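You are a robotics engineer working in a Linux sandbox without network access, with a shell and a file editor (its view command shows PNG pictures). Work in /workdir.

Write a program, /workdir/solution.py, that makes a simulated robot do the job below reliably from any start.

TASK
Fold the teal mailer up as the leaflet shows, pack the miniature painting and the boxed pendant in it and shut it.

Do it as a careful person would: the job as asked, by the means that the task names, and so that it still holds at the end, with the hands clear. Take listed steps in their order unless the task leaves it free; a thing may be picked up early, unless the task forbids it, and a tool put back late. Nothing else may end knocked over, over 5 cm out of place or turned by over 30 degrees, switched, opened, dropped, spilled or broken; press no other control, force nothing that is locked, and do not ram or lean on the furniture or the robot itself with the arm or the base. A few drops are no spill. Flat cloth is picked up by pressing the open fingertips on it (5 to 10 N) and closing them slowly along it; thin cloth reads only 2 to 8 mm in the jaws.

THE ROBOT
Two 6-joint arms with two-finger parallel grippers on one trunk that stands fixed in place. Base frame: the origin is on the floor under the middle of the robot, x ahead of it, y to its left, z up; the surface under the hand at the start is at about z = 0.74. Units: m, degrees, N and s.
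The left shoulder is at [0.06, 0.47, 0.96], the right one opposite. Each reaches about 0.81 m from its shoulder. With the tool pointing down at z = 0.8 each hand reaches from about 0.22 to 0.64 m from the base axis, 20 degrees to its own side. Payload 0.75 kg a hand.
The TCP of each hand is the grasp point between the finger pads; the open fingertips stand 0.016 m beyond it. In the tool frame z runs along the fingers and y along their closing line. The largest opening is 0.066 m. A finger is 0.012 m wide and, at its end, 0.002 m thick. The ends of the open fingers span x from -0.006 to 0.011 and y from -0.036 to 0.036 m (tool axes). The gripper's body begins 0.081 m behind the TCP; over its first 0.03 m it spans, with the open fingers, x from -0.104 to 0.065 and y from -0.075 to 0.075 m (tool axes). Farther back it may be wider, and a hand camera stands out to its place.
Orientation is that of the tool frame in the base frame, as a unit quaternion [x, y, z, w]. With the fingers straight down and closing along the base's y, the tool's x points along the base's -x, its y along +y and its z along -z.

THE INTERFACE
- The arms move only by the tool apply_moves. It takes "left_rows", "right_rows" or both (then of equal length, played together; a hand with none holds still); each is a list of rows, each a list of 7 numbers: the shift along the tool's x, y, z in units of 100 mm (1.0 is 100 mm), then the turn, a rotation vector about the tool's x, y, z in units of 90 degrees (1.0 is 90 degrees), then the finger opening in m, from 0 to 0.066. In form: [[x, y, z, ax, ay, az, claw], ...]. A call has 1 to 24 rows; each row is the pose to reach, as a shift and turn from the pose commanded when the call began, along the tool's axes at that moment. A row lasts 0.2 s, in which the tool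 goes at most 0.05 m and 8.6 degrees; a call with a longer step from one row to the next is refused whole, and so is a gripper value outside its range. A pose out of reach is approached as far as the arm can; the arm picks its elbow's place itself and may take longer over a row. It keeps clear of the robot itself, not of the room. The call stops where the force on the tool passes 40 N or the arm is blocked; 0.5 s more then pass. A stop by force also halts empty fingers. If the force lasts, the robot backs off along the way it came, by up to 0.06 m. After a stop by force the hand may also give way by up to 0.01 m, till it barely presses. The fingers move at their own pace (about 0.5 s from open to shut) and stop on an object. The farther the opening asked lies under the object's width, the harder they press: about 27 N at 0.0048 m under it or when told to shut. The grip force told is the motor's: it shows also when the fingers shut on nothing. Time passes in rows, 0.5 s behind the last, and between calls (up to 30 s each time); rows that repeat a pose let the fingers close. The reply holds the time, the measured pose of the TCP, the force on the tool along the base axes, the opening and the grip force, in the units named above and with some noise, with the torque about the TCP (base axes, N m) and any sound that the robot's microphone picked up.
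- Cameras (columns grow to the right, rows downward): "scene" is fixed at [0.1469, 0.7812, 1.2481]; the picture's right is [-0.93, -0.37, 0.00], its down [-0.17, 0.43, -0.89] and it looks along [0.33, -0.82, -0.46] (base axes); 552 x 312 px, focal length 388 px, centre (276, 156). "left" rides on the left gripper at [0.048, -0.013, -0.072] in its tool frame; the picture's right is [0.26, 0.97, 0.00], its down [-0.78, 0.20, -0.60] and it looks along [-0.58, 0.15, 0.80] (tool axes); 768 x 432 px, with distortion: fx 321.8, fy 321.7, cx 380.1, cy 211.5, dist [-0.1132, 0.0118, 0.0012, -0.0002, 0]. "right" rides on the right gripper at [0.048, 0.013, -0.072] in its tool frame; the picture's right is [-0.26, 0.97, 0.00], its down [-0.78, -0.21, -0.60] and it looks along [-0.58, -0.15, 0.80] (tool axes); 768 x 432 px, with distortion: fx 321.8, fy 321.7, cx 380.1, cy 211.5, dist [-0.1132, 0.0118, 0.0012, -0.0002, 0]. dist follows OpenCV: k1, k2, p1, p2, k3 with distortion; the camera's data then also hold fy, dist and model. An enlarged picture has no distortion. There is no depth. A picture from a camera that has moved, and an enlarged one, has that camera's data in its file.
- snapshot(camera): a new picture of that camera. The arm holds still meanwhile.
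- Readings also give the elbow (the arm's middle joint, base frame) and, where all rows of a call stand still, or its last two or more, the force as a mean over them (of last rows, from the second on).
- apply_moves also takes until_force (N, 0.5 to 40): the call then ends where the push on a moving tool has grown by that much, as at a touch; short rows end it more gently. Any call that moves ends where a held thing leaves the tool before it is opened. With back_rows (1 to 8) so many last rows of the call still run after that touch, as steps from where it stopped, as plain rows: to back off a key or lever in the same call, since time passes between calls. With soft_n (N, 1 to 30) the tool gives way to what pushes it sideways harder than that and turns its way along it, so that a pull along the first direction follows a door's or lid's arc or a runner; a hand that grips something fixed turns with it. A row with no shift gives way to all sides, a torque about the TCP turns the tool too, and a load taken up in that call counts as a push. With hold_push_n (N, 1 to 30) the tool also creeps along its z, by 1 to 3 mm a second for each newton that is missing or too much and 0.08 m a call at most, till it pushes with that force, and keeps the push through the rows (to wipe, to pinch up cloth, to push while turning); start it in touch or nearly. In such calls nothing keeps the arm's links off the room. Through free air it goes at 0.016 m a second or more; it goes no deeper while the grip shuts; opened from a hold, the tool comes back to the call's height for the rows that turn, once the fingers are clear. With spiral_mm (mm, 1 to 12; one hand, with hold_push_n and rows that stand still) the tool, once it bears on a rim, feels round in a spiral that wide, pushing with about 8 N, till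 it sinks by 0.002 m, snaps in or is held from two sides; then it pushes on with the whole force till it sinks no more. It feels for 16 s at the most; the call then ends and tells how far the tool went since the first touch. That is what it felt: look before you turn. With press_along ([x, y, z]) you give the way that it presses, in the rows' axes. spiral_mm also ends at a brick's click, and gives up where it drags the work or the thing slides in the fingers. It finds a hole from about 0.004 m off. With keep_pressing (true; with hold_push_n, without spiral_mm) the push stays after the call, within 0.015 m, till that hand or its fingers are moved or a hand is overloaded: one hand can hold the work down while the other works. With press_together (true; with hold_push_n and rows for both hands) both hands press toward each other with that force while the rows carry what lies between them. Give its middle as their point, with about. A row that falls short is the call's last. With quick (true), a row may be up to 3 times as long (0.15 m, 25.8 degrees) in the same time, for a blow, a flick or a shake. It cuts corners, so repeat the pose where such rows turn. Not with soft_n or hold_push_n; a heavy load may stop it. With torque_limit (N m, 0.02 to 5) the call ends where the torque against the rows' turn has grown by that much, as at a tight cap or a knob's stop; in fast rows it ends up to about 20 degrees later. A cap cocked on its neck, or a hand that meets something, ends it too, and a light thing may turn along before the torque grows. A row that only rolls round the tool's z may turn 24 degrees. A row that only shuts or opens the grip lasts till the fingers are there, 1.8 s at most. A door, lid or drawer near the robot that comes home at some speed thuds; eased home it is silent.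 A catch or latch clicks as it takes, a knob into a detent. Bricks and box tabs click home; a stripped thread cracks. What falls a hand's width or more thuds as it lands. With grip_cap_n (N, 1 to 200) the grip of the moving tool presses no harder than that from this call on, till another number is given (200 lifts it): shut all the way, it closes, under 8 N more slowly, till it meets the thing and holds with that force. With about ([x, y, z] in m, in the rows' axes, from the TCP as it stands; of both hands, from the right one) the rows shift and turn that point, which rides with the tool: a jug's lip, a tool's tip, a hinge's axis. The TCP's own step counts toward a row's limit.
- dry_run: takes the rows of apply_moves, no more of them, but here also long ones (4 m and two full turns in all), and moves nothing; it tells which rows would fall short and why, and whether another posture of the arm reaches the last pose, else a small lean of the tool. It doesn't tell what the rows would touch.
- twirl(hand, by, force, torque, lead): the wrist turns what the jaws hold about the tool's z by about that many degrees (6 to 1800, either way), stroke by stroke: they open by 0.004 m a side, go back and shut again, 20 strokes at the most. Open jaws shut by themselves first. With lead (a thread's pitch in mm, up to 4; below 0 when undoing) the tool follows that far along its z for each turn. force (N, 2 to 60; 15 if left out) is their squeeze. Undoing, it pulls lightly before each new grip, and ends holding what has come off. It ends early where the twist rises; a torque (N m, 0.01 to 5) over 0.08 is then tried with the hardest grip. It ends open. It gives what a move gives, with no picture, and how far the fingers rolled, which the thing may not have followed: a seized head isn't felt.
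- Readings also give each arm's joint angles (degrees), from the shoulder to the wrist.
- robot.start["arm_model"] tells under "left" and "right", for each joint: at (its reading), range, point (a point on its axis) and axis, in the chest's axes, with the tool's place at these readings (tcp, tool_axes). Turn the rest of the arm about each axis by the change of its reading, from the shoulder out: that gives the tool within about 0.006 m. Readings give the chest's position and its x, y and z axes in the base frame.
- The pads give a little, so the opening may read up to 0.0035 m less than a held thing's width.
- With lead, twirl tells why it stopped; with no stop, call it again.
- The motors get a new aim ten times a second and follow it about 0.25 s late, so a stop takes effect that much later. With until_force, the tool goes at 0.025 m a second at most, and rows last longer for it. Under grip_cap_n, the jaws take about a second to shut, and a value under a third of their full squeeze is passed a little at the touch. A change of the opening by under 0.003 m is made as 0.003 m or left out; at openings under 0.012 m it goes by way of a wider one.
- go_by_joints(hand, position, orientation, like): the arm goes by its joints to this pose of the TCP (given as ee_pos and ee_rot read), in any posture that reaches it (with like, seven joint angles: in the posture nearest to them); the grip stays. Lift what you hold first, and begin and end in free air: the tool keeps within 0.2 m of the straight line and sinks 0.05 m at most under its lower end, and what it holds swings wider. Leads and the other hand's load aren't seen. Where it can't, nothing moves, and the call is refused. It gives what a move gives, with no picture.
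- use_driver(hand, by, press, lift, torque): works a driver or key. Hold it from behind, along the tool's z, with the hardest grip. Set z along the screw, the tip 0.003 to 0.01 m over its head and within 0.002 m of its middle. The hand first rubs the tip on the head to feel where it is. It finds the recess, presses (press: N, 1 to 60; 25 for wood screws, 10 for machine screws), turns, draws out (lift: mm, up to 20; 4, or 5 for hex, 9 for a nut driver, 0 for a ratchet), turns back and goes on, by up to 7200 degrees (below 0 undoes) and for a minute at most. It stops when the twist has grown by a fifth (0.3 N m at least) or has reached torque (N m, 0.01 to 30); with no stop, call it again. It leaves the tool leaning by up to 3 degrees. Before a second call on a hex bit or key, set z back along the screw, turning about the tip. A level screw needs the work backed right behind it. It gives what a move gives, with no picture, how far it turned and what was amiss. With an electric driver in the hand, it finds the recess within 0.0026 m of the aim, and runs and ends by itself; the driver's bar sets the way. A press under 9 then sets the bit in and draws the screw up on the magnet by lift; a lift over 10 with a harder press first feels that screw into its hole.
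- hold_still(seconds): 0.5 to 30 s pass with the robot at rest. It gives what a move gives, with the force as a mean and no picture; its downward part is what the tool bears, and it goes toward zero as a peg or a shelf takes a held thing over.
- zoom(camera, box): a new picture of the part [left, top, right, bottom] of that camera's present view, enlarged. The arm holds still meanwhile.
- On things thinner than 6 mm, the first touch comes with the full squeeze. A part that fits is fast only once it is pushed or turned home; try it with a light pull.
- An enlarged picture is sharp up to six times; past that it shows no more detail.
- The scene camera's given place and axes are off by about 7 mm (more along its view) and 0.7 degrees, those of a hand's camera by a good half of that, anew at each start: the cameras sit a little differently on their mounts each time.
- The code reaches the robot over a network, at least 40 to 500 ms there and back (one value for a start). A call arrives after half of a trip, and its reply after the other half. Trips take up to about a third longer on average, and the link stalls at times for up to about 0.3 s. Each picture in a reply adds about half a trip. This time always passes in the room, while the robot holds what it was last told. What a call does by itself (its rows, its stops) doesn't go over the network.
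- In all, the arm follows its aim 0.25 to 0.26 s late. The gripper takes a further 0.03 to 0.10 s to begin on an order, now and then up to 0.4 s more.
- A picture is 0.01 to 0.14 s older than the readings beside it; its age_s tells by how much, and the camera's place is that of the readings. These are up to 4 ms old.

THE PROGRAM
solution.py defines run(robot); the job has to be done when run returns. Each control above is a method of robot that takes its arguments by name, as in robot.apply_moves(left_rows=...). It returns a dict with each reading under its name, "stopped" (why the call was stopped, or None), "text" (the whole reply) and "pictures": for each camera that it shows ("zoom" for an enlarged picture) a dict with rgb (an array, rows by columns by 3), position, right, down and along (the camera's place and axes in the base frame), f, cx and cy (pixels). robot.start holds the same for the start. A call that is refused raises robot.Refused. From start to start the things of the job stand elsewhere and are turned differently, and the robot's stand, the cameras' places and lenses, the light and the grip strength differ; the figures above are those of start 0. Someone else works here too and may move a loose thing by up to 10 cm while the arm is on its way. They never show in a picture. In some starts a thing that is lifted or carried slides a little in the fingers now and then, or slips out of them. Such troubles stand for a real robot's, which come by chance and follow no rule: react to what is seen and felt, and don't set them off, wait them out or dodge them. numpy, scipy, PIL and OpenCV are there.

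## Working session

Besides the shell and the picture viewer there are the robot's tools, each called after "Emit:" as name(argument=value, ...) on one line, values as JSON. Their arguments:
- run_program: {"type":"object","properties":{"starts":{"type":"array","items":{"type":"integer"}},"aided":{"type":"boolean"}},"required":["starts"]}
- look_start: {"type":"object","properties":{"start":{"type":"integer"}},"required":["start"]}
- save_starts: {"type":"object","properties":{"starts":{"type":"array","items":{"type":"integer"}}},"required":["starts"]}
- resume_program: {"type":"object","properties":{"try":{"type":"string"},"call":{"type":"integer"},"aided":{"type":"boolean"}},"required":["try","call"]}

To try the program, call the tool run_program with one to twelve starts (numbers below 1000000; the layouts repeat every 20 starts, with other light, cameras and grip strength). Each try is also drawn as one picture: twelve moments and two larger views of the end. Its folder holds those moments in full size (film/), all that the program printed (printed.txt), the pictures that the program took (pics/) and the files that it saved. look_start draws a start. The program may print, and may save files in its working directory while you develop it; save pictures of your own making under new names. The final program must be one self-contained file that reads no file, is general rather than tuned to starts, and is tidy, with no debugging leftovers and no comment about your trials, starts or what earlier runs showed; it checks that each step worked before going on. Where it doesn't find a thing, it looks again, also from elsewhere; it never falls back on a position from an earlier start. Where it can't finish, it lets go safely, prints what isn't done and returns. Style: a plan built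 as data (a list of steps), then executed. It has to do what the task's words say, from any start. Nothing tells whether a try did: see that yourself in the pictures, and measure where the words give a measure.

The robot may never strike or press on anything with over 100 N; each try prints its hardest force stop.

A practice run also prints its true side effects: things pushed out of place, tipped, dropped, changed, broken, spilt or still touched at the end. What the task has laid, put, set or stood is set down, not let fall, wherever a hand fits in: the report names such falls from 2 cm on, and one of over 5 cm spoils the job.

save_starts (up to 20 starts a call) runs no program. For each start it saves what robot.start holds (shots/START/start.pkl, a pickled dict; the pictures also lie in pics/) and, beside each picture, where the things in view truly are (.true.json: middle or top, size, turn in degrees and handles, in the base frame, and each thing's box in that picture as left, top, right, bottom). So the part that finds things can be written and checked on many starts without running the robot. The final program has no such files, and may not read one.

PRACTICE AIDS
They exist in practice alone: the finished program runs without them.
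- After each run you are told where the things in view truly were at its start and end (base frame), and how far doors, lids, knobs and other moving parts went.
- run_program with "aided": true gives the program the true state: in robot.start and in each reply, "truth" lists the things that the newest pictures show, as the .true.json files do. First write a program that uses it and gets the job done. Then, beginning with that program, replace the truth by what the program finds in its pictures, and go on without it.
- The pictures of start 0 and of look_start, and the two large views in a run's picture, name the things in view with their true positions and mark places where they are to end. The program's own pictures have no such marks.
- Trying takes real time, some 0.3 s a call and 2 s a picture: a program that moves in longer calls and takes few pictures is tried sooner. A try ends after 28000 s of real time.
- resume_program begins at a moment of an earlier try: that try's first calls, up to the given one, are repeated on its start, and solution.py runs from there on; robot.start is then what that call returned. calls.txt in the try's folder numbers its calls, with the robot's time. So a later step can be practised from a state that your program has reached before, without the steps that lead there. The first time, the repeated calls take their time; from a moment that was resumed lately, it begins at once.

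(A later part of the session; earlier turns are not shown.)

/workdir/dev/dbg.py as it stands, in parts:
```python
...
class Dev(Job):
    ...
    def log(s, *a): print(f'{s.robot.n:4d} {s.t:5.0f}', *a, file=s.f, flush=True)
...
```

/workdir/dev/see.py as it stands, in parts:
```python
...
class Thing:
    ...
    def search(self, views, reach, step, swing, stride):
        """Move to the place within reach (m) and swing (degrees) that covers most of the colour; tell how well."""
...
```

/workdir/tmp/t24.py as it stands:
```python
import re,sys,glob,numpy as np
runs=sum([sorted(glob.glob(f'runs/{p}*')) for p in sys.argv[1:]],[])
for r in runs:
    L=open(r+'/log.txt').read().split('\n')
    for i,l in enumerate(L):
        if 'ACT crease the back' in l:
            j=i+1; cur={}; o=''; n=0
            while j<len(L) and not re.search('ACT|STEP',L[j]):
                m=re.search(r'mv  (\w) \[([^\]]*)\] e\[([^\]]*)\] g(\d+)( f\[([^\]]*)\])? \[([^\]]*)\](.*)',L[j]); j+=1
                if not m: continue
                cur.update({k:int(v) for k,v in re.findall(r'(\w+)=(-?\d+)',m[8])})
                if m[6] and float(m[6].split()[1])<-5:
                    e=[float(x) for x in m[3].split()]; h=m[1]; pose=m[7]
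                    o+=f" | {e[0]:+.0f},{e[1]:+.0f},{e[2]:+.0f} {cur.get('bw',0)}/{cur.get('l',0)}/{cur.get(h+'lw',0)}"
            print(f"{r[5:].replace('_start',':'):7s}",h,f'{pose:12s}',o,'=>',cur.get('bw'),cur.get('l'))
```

```bash
cd /workdir && cat dev/see.py
```

```text
def rectangle(x0, x1, y0, y1):
    return [(x0, y0), (x1, y0), (x1, y1), (x0, y1)]


def mailer_parts():
    """name: (parent, a point of the hinge, its axis, outline), in mm on the flat blank; x to its right, y to its lid."""
    tuck = [(72.4, 209.1), (72.4, 238), (70, 251), (63, 259), (52, 263)]
    parts = {'base': (None, None, None, rectangle(-89.1, 89.1, -52.2, 52.4)),
             'front wall': ('base', (0, -51.4), (-1, 0), rectangle(-85.8, 85.8, -110.4, -50.6)),
             'back wall': ('base', (0, 51.6), (1, 0), rectangle(-85.8, 85.8, 50.8, 111.2)),
             'lid': ('back wall', (0, 110.4), (1, 0), rectangle(-78, 78, 109.6, 210.7)),
             'tuck flap': ('lid', (0, 209.9), (1, 0), tuck + [(-x, y) for x, y in tuck[::-1]])}
    ear = [(84.2, 54.3), (130, 54.3), (132.6, 57.5), (132.6, 93), (106.5, 107), (84.2, 108.5)]
    for side, word in HAND_OF.items():
        for name, parent, x, outline in (
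                ('front ear', 'front wall', 85, [(x, -y) for x, y in ear]),
                ('back ear', 'back wall', 85, ear),
                ('outer wall', 'base', 88.3, rectangle(87.5, 148, -53, 53)),
                ('wall top', f'{word} outer wall', 147.2, rectangle(146.4, 155, -49, 49)),
                ('inner wall', f'{word} wall top', 154.2, [(153.4, -48.7), (211.1, -46), (211.1, 46), (153.4, 48.7)]),
                ('lid wing', 'lid', 77.2, [(76.4, 112), (90, 115), (100, 121.6), (110, 131.5), (120, 144.5),
                                           (126.9, 155), (126.9, 185.5), (76.4, 204.3)])):
            parts[f'{word} {name}'] = (parent, (side * x, 0), (0, -side), [(side * x, y) for x, y in outline])
    return parts


def teal(r, g, b):
    return (g - r > 0.1 * (g + r) + 10) & (b < 1.3 * g) & (g < 1.4 * b), g - r


def purple(r, g, b):
    """The painting's colour, and the pale patches amid it."""
    level = (b - g + np.minimum(r - g, 0)) / (b + g + 20)
    amid = cv2.blur(np.float32((level > 0.09) & (b > 1.05 * r)), (61, 61)) > 0.03
    mask = (level > 0.06) & (b > 0.97 * r) | amid & (level > 0.005) & (b > 110)
    return cv2.morphologyEx(np.uint8(mask), cv2.MORPH_OPEN, disc(3)) > 0, 300 * np.minimum(level, 0.12)


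def pink(r, g, b):
    return (b - g > 0.02 * (b + g) + 3) & (r > 1.12 * g) & (r >= b), b - g


def disc(size):
    return cv2.getStructuringElement(cv2.MORPH_ELLIPSE, (size, size))


def unit(v):
    return v / np.maximum(np.linalg.norm(v, axis=-1, keepdims=True), 1e-12)


def sample(image, uv, outside=0):
    flat = np.clip(uv.reshape(-1, 2), -9, 9999).astype(np.float32)
    out = [cv2.remap(image, part[None], None, cv2.INTER_LINEAR, borderValue=outside)[0]
           for part in np.split(flat, range(30000, len(flat), 30000)) if len(part)]
    return np.concatenate(out or [np.zeros(0)]).reshape(uv.shape[:-1])


class View:
    """A picture and where it was taken from."""

    def __init__(self, picture, trim, hand=None):
        self.picture, self.trim, self.side = picture, trim, hand.side if hand else 0
        self.q = hand.q if hand else None
        self.f = picture['f']
        self.slip = np.zeros(6)     # this picture's own shift and turn, beyond the trim
        self.rgb = cv2.GaussianBlur(np.asarray(picture['rgb'], np.float32), (0, 0), 0.7).transpose(2, 0, 1)
        r, g, b = self.rgb
        grey = ((abs(r - g) < 0.06 * (r + g) + 7) & (abs(g - b) < 0.08 * (g + b) + 7) & (r - b < 0.07 * (r + b) + 4)
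                & (g < 125))
        self.machine = cv2.dilate(cv2.morphologyEx(grey.astype(np.uint8), cv2.MORPH_OPEN, disc(9)), disc(5)) > 0
        self.maps = {}
        self.settle()

    def settle(self, slip=None):
        """Work out the camera's place and axes, and how they change with its trim and slip."""
        if slip is not None:
            self.slip[:] = slip
        place = np.array(self.picture['position'], float)
        axes = Rot.from_matrix(np.array([self.picture[k] for k in ('right', 'down', 'along')]).T).as_matrix()
        R, self.motion = np.eye(3), np.zeros((6, 18))
        if self.side:
            (p0, R0), (p, R, points, joints) = forward(self.side, self.q), chain(self.side, self.q, self.trim)
            place, axes = p + R @ R0.T @ (place - p0), R @ R0.T @ axes
            self.motion[:, :6] = np.c_[np.cross(joints, place - points), joints].T
            self.motion[:, 6:12] = np.eye(6)
            self.motion[:3, 9:12] = np.cross(np.eye(3), place - points[0]).T
        self.motion[:3, 12:15] = self.motion[3:, 15:] = R
        self.place = place + R @ self.trim[12:15] + self.slip[:3]
        self.axes = rotation(self.slip[3:]) @ rotation(R @ self.trim[15:]) @ axes

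    def pixels(self, points):
        x, y, z = np.moveaxis((points - self.place) @ self.axes, -1, 0)
        x, y = x / np.maximum(z, 1e-3), y / np.maximum(z, 1e-3)
        k1, k2, p1, p2, k3 = self.picture.get('dist', np.zeros(5))
        r2 = np.minimum(x * x + y * y, 4)
        k = 1 + r2 * (k1 + r2 * (k2 + r2 * k3))
        x, y = x * k + 2 * p1 * x * y + p2 * (r2 + 2 * x * x), y * k + p1 * (r2 + 2 * y * y) + 2 * p2 * x * y
        return np.stack([self.f * x + self.picture['cx'] - 0.5,
                         self.picture.get('fy', self.f) * y + self.picture['cy'] - 0.5], -1)

    def shows(self, colour):
        """Per pixel: 1 in this colour, -1 not, 0 where something may hide it; and the colour's slopes."""
        if colour not in self.maps:
            mask, level = colour(*self.rgb)
            hidden = self.machine
            if colour is not teal:
                mask = cv2.morphologyEx(mask.astype(np.uint8), cv2.MORPH_CLOSE, disc(9)) > 0
                if not self.side:
                    hidden = hidden | (cv2.dilate(np.uint8(teal(*self.rgb)[0]), disc(5)) > 0)
            self.maps[colour] = (np.where(mask, 1, np.where(hidden, 0, -1)).astype(np.float32),
                                 *(cv2.Sobel(level, cv2.CV_32F, *d) / 8 for d in ((1, 0), (0, 1))))
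        return self.maps[colour]


class Thing:
    """Convex plates hinged to one another, standing on the table. State: x, y, yaw and each hinge's angle."""

    def __init__(self, name, colour, thickness, parts, cut=False):
        self.name, self.colour, self.parts, self.names = name, colour, parts, list(parts)
        self.thickness, self.floor = thickness / 1000, TABLE
        self.state = np.zeros(2 + len(parts))
        self.lying = 0      # the part that lies flat on the table
        outlines = [cv2.convexHull(np.float32(part[3]))[:, 0].astype(float) / 1000 for part in parts.values()]

        def inside(p, outline):
            return cv2.pointPolygonTest(np.float32(outline * 1000), tuple(p * 1000), False) > 0

        self.moves = np.eye(len(parts), dtype=bool)     # [part, hinge]: whether that hinge carries that part
        self.planes, rims, face = [], [], []
        for i, (outline, (parent, *_)) in enumerate(zip(outlines, parts.values())):
            if parent:
                self.moves[i] |= self.moves[self.names.index(parent)]
            planes = [(0, 0, 1, self.thickness, 1), (0, 0, -1, 0, 1)]
            for a, b in zip(outline, np.roll(outline, -1, 0)):
                d, n = unit(b - a), max(1, round(np.linalg.norm(b - a) / (0.005 if cut else 0.002)))
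                crease = any(inside((a + b) / 2, other) for other in outlines if other is not outline)
                planes.append((d[1], -d[0], 0, d[1] * a[0] - d[0] * a[1], crease or not cut))
                rims += [(i, *(a + (b - a) * (k + 0.5) / n), z, *d, 0) for k in range(n) for z in (0, self.thickness)]
            self.planes.append(np.array(planes, float))
            step = 0.016 if cut else 0.008
            grid = np.mgrid[-0.3:0.3:step, -0.3:0.3:step].reshape(2, -1).T + step / 2
            grid = grid[(grid @ self.planes[i][2:, :2].T < self.planes[i][2:, 3]).all(1)]
            face += [(i, *p, z) for p in grid for z in ((self.thickness,) if cut else (0, self.thickness))]
        self.rims, self.face = np.array(rims), np.array(face)

    @property
    def centre(self):
        return np.array([*self.state[:2], self.floor])

    @property
    def yaw(self):
        return np.degrees(self.state[2])

    def __getitem__(self, name):
        return np.degrees(self.state[2 + self.names.index(name)])

    def bend(self, hinges, deg):
        self.state[[2 + self.names.index(name) for name in hinges]] = np.radians(deg)

    def point(self, name, x, y):
        """Where this point (mm on the flat blank) of that part's underside is."""
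        return self.placed(np.array([[self.names.index(name), x / 1000, y / 1000, 0]]))[0]

    def frames(self):
        """Each part's axes and origin, and a point and the direction of its hinge (of the first: the upright)."""
        R, t, point, axis = [rot_z(self.state[2])], [self.centre], [self.centre], [np.array([0, 0, 1.0])]
        for (parent, pivot, way, _), angle in zip(list(self.parts.values())[1:], self.state[3:]):
            k, pivot, way = self.names.index(parent), np.array([*np.divide(pivot, 1000), self.thickness / 2]), np.array([*way, 0.0])
            point.append(t[k] + R[k] @ pivot)
            axis.append(R[k] @ way)
            R.append(R[k] @ rotation(way * angle))
            t.append(point[-1] - R[-1] @ pivot)
        R, t, point, axis = map(np.array, (R, t, point, axis))
        if self.lying:
            back, pivot = R[0] @ R[self.lying].T, point[self.lying].copy()
            R, t = back @ R, (t - pivot) @ back.T + pivot
            point[1:], axis[1:] = (point[1:] - pivot) @ back.T + pivot, axis[1:] @ back.T
        return R, t, point, axis

    def placed(self, rows, frames=None):
        R, t, *_ = frames or self.frames()
        part = rows[:, 0].astype(int)
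        return np.einsum('nij,nj->ni', R[part], rows[:, 1:4]) + t[part]

    def cast(self, origin, rays, frames):
        """How far each ray goes till it meets the thing, and whether it meets its colour there."""
        far, coloured = np.full(len(rays), 9.0), np.zeros(len(rays), bool)
        for planes, R, t in zip(self.planes, *frames[:2]):
            normals = planes[:, :3] @ R.T
            toward = normals @ rays.T
            reach = (planes[:, 3] - 5e-5 - normals @ (origin - t))[:, None] / (toward + 1e-12)
            entries = np.where(toward < 0, reach, -np.inf)
            entry = entries.max(0)
            hit = (entry > 0) & (entry < far) & (entry < np.where(toward < 0, np.inf, reach).min(0))
            far[hit], coloured[hit] = entry[hit], planes[entries[:, hit].argmax(0), 4] > 0
        return far, coloured

    def match(self, view, radius, only=None, overlaps=True):
        """For the edges that this view should show: their parts, how many pixels off each is found (nan: not
        found), how that changes with the state and with the camera, and how uncertain it is."""
        frames, (shown, slope_u, slope_v) = self.frames(), view.shows(self.colour)
        rims = self.rims if only is None else self.rims[only[self.rims[:, 0].astype(int)]]
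        points = self.placed(rims, frames)
        keep = sample(abs(shown), view.pixels(points)) > (0.5 if radius < 8 else -1)
        rims, points = rims[keep], points[keep]
        part, rays = rims[:, 0].astype(int), unit(points - view.place)
        far = np.linalg.norm(points - view.place, axis=1)
        out = unit(np.cross(rays, np.einsum('nij,nj->ni', frames[0][part], rims[:, 4:])))
        probes = rays + out * np.array([0, -2.5, -0.8, 0.8, 2.5])[:, None, None] / view.f
        met, coloured = (a.reshape(5, -1) for a in self.cast(view.place, probes.reshape(-1, 3), frames))
        border = (coloured[1] == coloured[2]) & (coloured[2] != coloured[3]) & (coloured[3] == coloured[4])
        overlap = coloured[1] & coloured[4] & (abs(met[2] - met[3]) > 0.012) & (overlaps and radius < 8)
        keep = (met[0] > far - 0.001) & (border | overlap) & (far > 0.03)
        part, points, far, overlap, out = (a[keep] for a in (part, points, far, overlap, out * np.where(coloured[1], 1, -1)[:, None]))

        uv = view.pixels(points)
        way = view.pixels(points + out * far[:, None] / view.f) - uv
        steps = np.arange(-radius - 3, radius + 4)
        line = uv[:, None] + way[:, None] * steps[:, None]
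        seen, gu, gv = (sample(image, line) for image in (shown, slope_u, slope_v))
        fall = -(gu * way[:, :1] + gv * way[:, 1:])
        fall[overlap] = abs(fall[overlap])
        before, peak, after = fall[:, 2:-4], fall[:, 3:-3], fall[:, 4:-2]
        sides = np.where(overlap[:, None], np.minimum(seen[:, :-6], seen[:, 6:]) > 0, (seen[:, 1:-5] > 0) & (seen[:, 5:-1] < -0.3))
        found = ((peak >= before) & (peak > after) & (peak > 3) & sides
                 & (peak > 0.75 * np.hypot(gu, gv)[:, 3:-3] * np.linalg.norm(way, axis=1)[:, None]))
        offsets = steps[3:-3] + 0.5 * (before - after) / np.minimum(before - 2 * peak + after, -1e-6)
        nearest = np.where(found, abs(offsets), np.inf).argmin(1)
        offset = np.where(found.any(1), offsets[np.arange(len(uv)), nearest], np.nan)
        keep = found.any(1) | (abs(seen[:, radius:radius + 7]).min(1) > 0.01) & (abs(seen[:, radius:radius + 7]).mean(1) > 0.7)

        pull = out * view.f / far[:, None]
        moves = self.moves[part] - 1.0 * (self.moves[self.lying] & ~self.moves[0])
        by_turns = np.einsum('ni,nki->nk', pull, np.cross(frames[3], points[:, None] - frames[2])) * moves
        by_camera = -np.c_[pull, np.cross(points - view.place, pull)]
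        noise = np.hypot(0.5 + 0.6 * overlap, 0.0005 * view.f / far)
        return [a[keep] for a in (part, offset, np.c_[pull[:, :2], by_turns], by_camera, noise)]

    def evidence(self, views, only=None, radius=3, overlaps=False):
        """How many border points are found where they should be, and how many are looked for."""
        matches = [self.match(view, radius, only, overlaps) for view in views]
        return sum((abs(m[1]) < radius - 2 + 1.5 * m[4]).sum() for m in matches), sum(len(m[1]) for m in matches)

    def search(self, views, reach, step, swing, stride):
        """Move to the place within reach (m) and swing (degrees) that covers most of the colour; tell how well."""
        points = self.placed(self.face) - self.centre
        shifts = np.mgrid[-reach:reach + 1e-6:step, -reach:reach + 1e-6:step, 0:1].reshape(3, -1).T
        turns = np.arange(-swing, swing + 1e-6, stride)
        scores = np.array([sum(sample(view.shows(self.colour)[0],
                                      view.pixels(self.centre + shifts[:, None] + points @ yawed(a).T)).mean(1)
                               for view in views) for a in turns])
        scores -= 0.004 * ((shifts ** 2).sum(1) / reach ** 2 + (turns[:, None] / max(swing, 1)) ** 2)
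        a, k = np.unravel_index(scores.argmax(), scores.shape)
        self.state[:3] += [*shifts[k, :2], np.radians(turns[a])]
        return scores.max()

    def cover(self, views):
        """The share of its faces, as far as they may be seen, that shows its colour."""
        seen = np.array([sample(view.shows(self.colour)[0], view.pixels(self.placed(self.face))) for view in views])
        return (seen > 0.5).sum() / max(1, (abs(seen) > 0.5).sum())

    def carried(self, hinges):
        return self.moves[:, [self.names.index(name) for name in hinges]].any(1)

    def scan(self, views, hinges, options, only):
        """Give these hinges those of the angles that the pictures bear out best; in doubt, what they have."""
        scores, expected = [], [self[name] for name in hinges]
        for angles in options:
            self.bend(hinges, angles)
            good, tried = self.evidence(views, only, 4, overlaps=True)
            scores.append(good - 0.4 * tried - 0.05 * np.abs(np.subtract(angles, expected)).mean())
        self.bend(hinges, options[np.argmax(scores)])

    def fit(self, views, spread, radii, slip=(0.0006, 0.15), trims=(), only=None):
        """Fit the state (known to within spread) and these camera trims to the borders; tell the state's spread."""
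        n = len(self.state)
        blocks = [self.state, *(trim for trim, _ in trims), *(view.slip for view in views)]
        means = np.r_[self.state, np.zeros(18 * len(trims) + 6 * len(views))]
        prior = np.r_[spread, *(s for _, s in trims), np.tile(np.repeat([slip[0], np.radians(slip[1])], 3), len(views))] ** -2.0
        for radius in radii:
            rows = []
            for i, view in enumerate(views):
                _, offset, by_state, by_camera, noise = self.match(view, radius, only)
                J = np.zeros((len(offset), len(means)))
                J[:, :n] = by_state
                for k, (trim, _) in enumerate(trims):
                    if trim is view.trim:
                        J[:, n + 18 * k:][:, :18] = by_camera @ view.motion
                J[:, len(means) - 6 * len(views) + 6 * i:][:, :6] = by_camera
                rows.append(np.c_[offset, noise, J][np.isfinite(offset)])
            rows = np.concatenate(rows)
            offset, noise, J, change = rows[:, 0], rows[:, 1], rows[:, 2:], np.zeros(len(means))
            for tolerance in (radius, radius / 2, radius / 4, radius / 6, radius / 6):
                weight = 1 / (1 + ((offset - J @ change) / np.maximum(tolerance, noise)) ** 2) ** 2 / (2 * noise) ** 2
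                information = J.T @ (J * weight[:, None]) + np.diag(prior)
                change = np.linalg.solve(information, J.T @ (weight * offset) + prior * (means - np.concatenate(blocks)))
            for block, part in zip(blocks, np.split(change, np.cumsum([len(b) for b in blocks]))):
                block += part
            for view in views:
                view.settle()
        return np.sqrt(np.diag(np.linalg.inv(information))[:n])


class Item(Thing):
    """A small flat box, to be gripped across its width."""

    def __init__(self, name, colour, width, length, height):
        outline = rectangle(-width / 2, width / 2, -length / 2, length / 2)
        super().__init__(name, colour, height, {'body': (None, None, None, outline)})
        self.width, self.radius = width / 1000, np.hypot(width, length) / 2000
        self.symmetry = 90 if width == length else 180
```

```bash
cd /workdir && python3 tmp/t24.py 050 052 054; tail -n 3 runs/06[0-3]*/printed.txt
```

```text
050:1   r 358 4 -88     | -2,+0,+3 0/0/0 | -1,-0,-0 4/4/3 | -0,-0,-2 9/8/6 | -1,-1,-1 12/12/8 | -1,-2,+1 18/15/8 | -1,-2,+1 22/15/8 => 6 15
050:10  l 339 30 -69    | +1,-1,+2 0/0/0 | +2,-2,+0 4/4/7 | +2,-2,+0 9/8/7 | +2,-2,-1 12/12/10 | -18,-31,-1 12/12/10 | -14,-26,-1 12/12/10 => 12 12
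050:10  l 339 30 -69    | -2,+0,+2 0/0/0 | -2,-0,+2 5/4/3 | -2,-0,+2 10/9/6 | -2,-1,+1 13/12/9 | -2,-1,+1 18/12/9 | -17,-24,-1 3/12/9 => 3 12
050:11  l 356 1 -88     | -3,-0,+4 0/0/0 | -1,-2,+0 4/4/3 | -1,-2,+0 9/8/6 | -1,-2,+1 13/12/8 | -1,-3,+1 18/14/8 | -1,-3,+2 23/14/8 => 6 -2
050:14  r 358 5 -87     | -3,+2,+3 0/0/0 | -4,+1,+2 5/4/3 | -3,+0,+2 10/9/5 | -3,+0,+2 14/12/7 | -3,-0,+2 19/12/7 | -3,+0,+1 24/12/7 => 6 -2
050:2   l 346 42 -68    | +0,+0,+3 0/0/0 | +0,-1,+1 4/4/3 | +0,-1,+0 9/9/7 | +0,-1,+0 13/12/9 | +0,-1,+0 18/12/9 | -15,-25,-1 18/12/9 => 18 12
050:2   l 346 43 -67    | -0,-0,+3 0/0/0 | +0,-1,+2 7/2/2 | +1,-1,+2 12/7/5 | +1,-1,+1 15/10/5 | +0,-1,+0 19/12/5 | +0,-2,+1 24/12/5 => 8 12
050:3   r 363 -4 -87    | -3,+0,+2 0/0/0 | -2,-0,+1 4/4/3 | -2,-1,+1 9/9/6 | -2,-2,+2 13/13/8 | -2,-2,+1 18/13/8 | -2,-2,+1 23/13/8 => 6 -2
050:5   r 353 3 -109    | -0,+0,+2 0/0/0 | +1,-0,-0 4/4/3 | +1,-1,-1 9/9/6 | +1,-1,-1 12/12/9 | +1,-1,-1 17/14/11 | +1,-1,-1 22/14/11 => 5 -2
050:8   r 360 0 -90     | -3,-0,+2 0/0/0 | -1,-2,-2 4/3/2 | -1,-3,-0 10/9/5 | -1,-4,+1 13/13/8 | -1,-3,-0 18/13/8 | -1,-3,+0 23/13/8 => 6 -2
052:12  r 365 -4 -89    | -1,-0,+2 0/0/0 | +1,-1,-0 4/4/4 | +1,-2,-0 9/9/6 | +1,-2,+0 13/12/9 | +1,-2,+0 18/14/9 | +1,-3,+0 23/14/9 => 6 -2
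052:15  r 359 4 -93     | -2,-0,+1 0/0/0 | -1,-1,+2 5/5/3 | -1,-2,+2 10/10/6 | -1,-2,+1 13/12/8 | -1,-3,+2 18/15/8 | -1,-2,+1 23/15/8 => 6 -2
052:16  l 359 -4 -91    | -3,-0,+1 0/0/0 | -2,-1,-2 4/3/3 | -2,-1,-1 9/8/6 | -1,-1,-1 12/12/8 | -1,-2,+0 18/14/8 | -1,-2,+1 23/14/8 => 6 -2
052:18  l 361 -5 -89    | -1,-0,+4 0/0/0 | +0,-1,-2 4/3/3 | -0,-1,-0 9/9/6 | -0,-2,+1 13/13/9 | -0,-2,+0 18/13/9 | -22,-22,-1 2/13/9 => 2 13
052:19  r 361 3 -91     | -2,+0,+1 0/0/0 | -0,-1,-2 4/4/3 | +0,-1,-2 9/8/5 | +0,-1,-1 13/12/8 | -0,-2,-0 18/13/8 | +0,-3,+1 24/13/8 => 6 -2
052:22  l 341 44 -66    | -0,-0,+1 0/0/0 | -0,-0,-0 5/4/3 | -1,-1,+1 10/9/6 | -1,-1,-1 13/12/8 | -17,-29,-2 13/12/8 | -14,-24,-2 13/12/8 => 13 12
052:22  l 341 44 -66    | -1,-0,+1 0/0/0 | -0,-1,+1 5/5/3 | -0,-1,+0 9/9/6 | -1,-2,-0 13/13/9 | -14,-25,-1 13/13/9 | -12,-24,-3 13/13/9 => 13 13
052:22  l 342 45 -66    | -1,-1,+1 0/0/0 | -0,-1,-0 6/2/2 | -0,-1,-0 10/7/5 | -0,-1,-1 14/11/7 | -17,-29,-3 14/11/7 | -13,-23,-2 14/11/7 => 14 11
052:22  l 342 45 -66    | -1,-1,+1 0/0/0 | -0,-1,+1 6/3/2 | -0,-1,-0 10/7/5 | -1,-1,-0 14/11/8 | -14,-24,-1 14/11/8 | -13,-23,-1 14/11/8 => 14 11
052:22  l 342 45 -66    | +1,-1,+1 0/0/0 | +1,-1,-0 6/2/2 | +0,-1,-0 11/7/5 | +1,-2,-0 14/11/7 | -12,-23,-0 14/11/7 | -12,-22,-2 14/11/7 => 14 11
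052:23  r 363 -11 -88   | -1,-1,+2 0/0/0 | +0,-2,+2 5/4/3 | +0,-3,+2 10/9/6 | +0,-4,+3 14/13/9 | +0,-4,+1 19/13/9 | -28,-28,+0 4/13/9 => 4 13
052:25  r 358 -33 -106  | -0,-0,+1 0/0/0 | -0,-1,+2 5/4/3 | +0,-2,+2 10/9/7 | -0,-2,+1 14/12/9 | -0,-2,+2 19/12/9 | -10,-14,+1 3/-2/9 => 3 -2
052:28  r 360 -4 -89    | -2,-1,+2 0/0/0 | -1,-1,+1 5/4/3 | -1,-2,+0 9/9/6 | -1,-2,+0 13/13/9 | -1,-3,+1 18/15/9 | -1,-3,+2 23/15/9 => 6 -2
052:30  l 337 29 -66    | +1,-0,+1 0/0/0 | +1,-1,+1 5/4/4 | +1,-1,+1 9/9/7 | +1,-2,-0 13/12/9 | +1,-2,+0 18/14/11 | +1,-2,-0 23/14/11 => 6 -2
052:37  l 359 11 -90    | -2,-1,+1 0/0/0 | -2,-1,+4 5/5/3 | -2,-1,+0 9/9/6 | -2,-1,+1 13/12/8 | -2,-2,+2 18/12/8 | -2,-2,+2 24/12/8 => 6 -2
052:7   r 367 -1 -95    | -3,+0,+1 0/0/0 | -3,-0,+2 5/4/3 | -3,-1,+1 10/8/6 | -3,-2,+2 14/13/8 | -3,-2,+2 19/13/8 | -3,-2,+3 24/13/8 => 6 -2
054:20  r 356 -3 -91    | +0,-0,+1 0/0/0 | +2,-2,-2 4/4/4 | +2,-2,-1 9/9/7 | +2,-3,-1 12/13/10 | +2,-3,-1 16/16/12 | +1,-5,-2 16/23/12 => 2 6
054:21  r 358 4 -87     | -1,-0,+2 0/0/0 | -0,-1,+3 5/5/4 | -0,-2,+2 9/10/7 | -0,-3,+3 13/14/9 | -1,-4,+2 15/20/11 | -37,-33,-2 15/4/11 => 15 4
054:22  l 342 42 -68    | -0,-1,+1 0/0/0 | -0,-1,+2 5/5/4 | +0,-2,+2 9/10/7 | -0,-2,+1 13/14/10 | -20,-38,-1 13/14/10 | -16,-32,-1 13/14/10 => 13 14
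054:22  l 342 43 -68    | +0,-1,+1 0/0/0 | +0,-1,+3 4/6/4 | +0,-2,+2 9/11/7 | -6,-12,+2 9/2/7 | -18,-33,+0 9/2/7 | -15,-31,+1 9/2/7 => 9 2
054:22  l 342 43 -68    | -0,-1,+1 0/0/0 | -0,-2,+0 4/6/3 | -0,-2,-1 9/11/6 | -0,-3,-0 12/15/6 | -22,-37,-0 12/2/6 | -18,-30,-1 12/2/6 => 12 2
054:26  l 357 4 -91     | -1,+0,+1 0/0/0 | +0,-1,-1 4/4/3 | +0,-2,-0 9/9/6 | +0,-2,-1 12/12/9 | +0,-3,+1 17/15/11 | +0,-4,-0 19/20/11 => 4 5
054:29  r 352 9 -89     | -1,-1,+4 0/0/0 => None None
054:29  r 350 8 -90     | +0,-1,+2 0/0/0 | +1,-1,+0 4/4/4 | +1,-2,+0 9/9/7 | +1,-2,+1 12/13/10 | +1,-2,-1 16/15/12 | +1,-4,+2 22/15/12 => 6 15
054:30  l 336 30 -68    | +2,-1,+2 0/0/0 | +2,-1,+1 5/4/4 | +2,-2,+1 9/10/7 | +2,-2,+1 12/14/11 | +1,-4,+1 14/20/14 | -0,-6,+0 14/29/14 => 14 7
054:31  l 360 10 -87    | -3,-1,+1 0/0/0 | -3,-0,+0 4/4/3 | -3,-1,+1 9/9/6 | -3,-2,+3 13/13/8 | -3,-2,+2 18/13/8 | -3,-2,+2 22/13/8 => 6 13
054:34  r 353 1 -89     | -2,+1,+1 0/0/0 | +0,-0,+2 5/5/3 | +0,-1,+0 9/9/6 | +0,-1,+0 13/12/9 | -44,-40,-2 13/12/9 | -35,-36,-3 13/12/9 => 13 12
054:34  r 353 1 -89     | -0,+0,+1 0/0/0 | -0,+0,+2 5/4/3 | -0,-0,+2 10/9/6 | -0,-1,+2 14/12/9 | -1,-2,+3 18/15/11 | -40,-38,-3 3/15/11 => 3 15
054:37  l 357 13 -90    | -1,-1,+2 0/0/0 | -1,-1,+0 4/4/3 | -1,-2,+1 9/10/6 | -1,-2,+1 12/13/9 | -1,-3,+1 15/19/11 | -1,-6,+1 15/29/11 => 15 8
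054:7   l 371 7 -91     | -2,-1,+3 0/0/0 | -1,-2,+1 4/4/3 | -0,-2,+0 8/10/7 | -0,-2,-0 12/13/9 | -0,-3,-1 15/18/12 | -2,-5,-0 15/26/12 => 15 7
==> runs/060_start22/printed.txt <==
roll 18.0 bw 5 l -2 e [ -7.1 -11.8  -2.1] -> [ -7. -12.  -2.] | -68.0 4.8 -2.2
base 26.0 bw 22 l 8 e [-0.3 -1.5 -1.7] | -68.0 7.6 0.3
F6.5 26.0 bw 23 l 8 e [ 0.4 -3.3 -1.3] | -68.0 7.6 0.3

==> runs/061_start22/printed.txt <==
9 -12 6 95 248  | 5/5 [-0. -1.  3.] | 10/10 [-0. -1.  4.] | 14/14 [-0. -1.  4.] | 19/15 [-0. -0.  3.] | 2/-2 [ -9. -19.   1.] => 2.5 -1.5

==> runs/062_start22/printed.txt <==
7.5 -5 6 95 248  | 5/5 [ 1. -1.  2.] | 10/9 [ 1. -1.  2.] | 14/13 [ 1. -1.  2.] | 1/-1 [-16. -29.   0.] => 0.7 -0.8
7.5 -12 6 95 248  | 6/3 [ 1. -1.  2.] | 11/7 [1. 0. 1.] | 15/11 [1. 1. 1.] | 19/14 [1. 1. 1.] | 3/-2 [ -9. -17.   1.] => 3.4 -1.6

==> runs/063_start22/printed.txt <==
7.5 -12  | 5/4 [ 0. -1.  3.] | 10/9 [ 0. -1.  3.] | 14/13 [-0. -1.  3.] => 0.0 0.2 1.3
7 -12  | 5/4 [ 2. -1.  1.] | 10/9 [ 2. -0.  0.] | 14/12 [2. 1. 0.] | 19/13 [2. 1. 1.] | 2/-2 [-13. -24.  -0.] => 2.1 -1.5 -0.2
```

```bash
cd /workdir && cat > tmp/t40.py <<'E'
import re,sys,glob
runs=sum([sorted(glob.glob(f'runs/{p}*')) for p in sys.argv[1:]],[])
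for r in runs:
    o=''
    for l in open(r+'/log.txt'):
        m=re.search(r'STEP (\d+) .* (True|False) x(\d+) \[(-?\d+) (-?\d+) (-?\d+)',l)
        if m and int(m[1]) in (12,16,22,26,28,30,31,32): o+=f' | {m[1]}: {m[4]} {m[5]:>3} {m[6]}'
    print(f"{r[5:].replace('_start',':'):7s}",o)
E
python3 tmp/t40.py 052 054
```

```text
052:12   | 12: 365   0 -89 | 16: 366  -3 -89 | 22: 367   5 -89 | 26: 368  -6 -89 | 28: 370  -6 -90
052:15   | 12: 359   2 -93 | 16: 360   2 -92 | 22: 362  -4 -91 | 26: 365 -12 -91 | 28: 368 -12 -90
052:16   | 12: 359  -3 -91 | 16: 360  -2 -91 | 22: 363   7 -90 | 26: 365   7 -91 | 28: 367   8 -91 | 30: 362   5 -90 | 31: 363   5 -90 | 32: 344   6 -89
052:18   | 12: 362  -3 -89 | 16: 363  -3 -89 | 22: 366   1 -89 | 26: 369  -9 -89 | 28: 369  -7 -89 | 30: 366  -8 -89 | 31: 367  -8 -90 | 32: 357 -10 -89
052:19   | 12: 361   2 -91 | 16: 362   0 -91 | 22: 359   3 -91 | 26: 367   1 -90 | 28: 370   1 -90 | 30: 370   1 -90 | 31: 380   0 -90 | 32: 369   1 -91
052:22  
052:23   | 12: 353  -2 -90 | 16: 353  -1 -90 | 22: 351   5 -90 | 26: 356   0 -89 | 28: 357  -2 -89 | 30: 356  -1 -88 | 31: 365  -1 -89 | 32: 359   3 -90
052:25   | 12: 355  -3 -91 | 16: 356  -3 -91 | 22: 356   1 -90 | 26: 359  -4 -91 | 28: 361  -4 -91 | 30: 355  -6 -91 | 31: 357  -6 -92 | 32: 349  -6 -92
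052:28   | 12: 362  -6 -90 | 16: 362  -6 -90 | 22: 362  -1 -89 | 26: 365  -6 -89 | 28: 366  -4 -89 | 30: 360  -5 -89 | 31: 362  -6 -89 | 32: 349  -5 -89
052:30   | 12: 353   4 -88 | 16: 353   3 -88 | 22: 355  -5 -85 | 26: 371 -14 -84 | 28: 374 -14 -84
052:37   | 12: 361   3 -90 | 16: 366   0 -89 | 22: 367  27 -86
052:7    | 12: 362  -2 -89 | 16: 363  -2 -89 | 22: 363  -1 -88 | 26: 368  -8 -89 | 28: 370  -8 -89 | 30: 365  -9 -89 | 31: 368 -13 -90 | 32: 358  -8 -90
054:20   | 12: 358  -6 -91 | 16: 359  -7 -91 | 22: 360   0 -91 | 26: 361   1 -84 | 28: 361   3 -84 | 30: 360   2 -84 | 31: 423  15 -82 | 32: 423  15 -82
054:21   | 12: 360   2 -88 | 16: 362   1 -88 | 22: 369   0 -85 | 26: 367  -1 -78 | 28: 368   1 -78 | 30: 370   9 -79 | 31: 395  14 -79 | 32: 395  14 -79
054:22   | 12: 365   6 -89 | 16: 366   6 -89 | 22: 371  14 -87 | 26: 379  10 -87 | 28: 381  10 -87 | 30: 381  11 -88 | 31: 399  14 -86 | 32: 399  14 -86
054:24  
054:26   | 12: 359   6 -90 | 16: 360   6 -90 | 22: 362   8 -89 | 26: 362   5 -84 | 28: 365   5 -84 | 30: 366   3 -84 | 31: 390   2 -85 | 32: 382   2 -84
054:29   | 12: 351   5 -90 | 16: 352   6 -90 | 22: 353  14 -90 | 26: 359   8 -89 | 28: 362   8 -90 | 30: 363   6 -89 | 31: 370   5 -90 | 32: 337 -12 -94
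054:30   | 12: 358   3 -89 | 16: 358   2 -89 | 22: 368  -8 -83 | 26: 385 -18 -99 | 28: 386 -18 -98 | 30: 385 -19 -97 | 31: 433 -26 -98 | 32: 433 -26 -98
054:31   | 12: 357   0 -90 | 16: 359   0 -90 | 22: 362  11 -90 | 26: 370   0 -90 | 28: 371   1 -90 | 30: 372  -3 -90 | 31: 386  -4 -91 | 32: 377  -3 -90
054:33  
054:34   | 12: 354  -1 -89 | 16: 354   2 -89 | 22: 357  11 -89 | 26: 361   6 -90 | 28: 362   6 -90 | 30: 358   5 -89 | 31: 359   3 -90 | 32: 349   5 -90
054:37   | 12: 360   1 -91 | 16: 361   2 -91 | 22: 362   2 -98 | 26: 324 -89 -127
054:7    | 12: 363  -2 -91 | 16: 363  -2 -91 | 22: 364   4 -90 | 26: 406   1 -122
```

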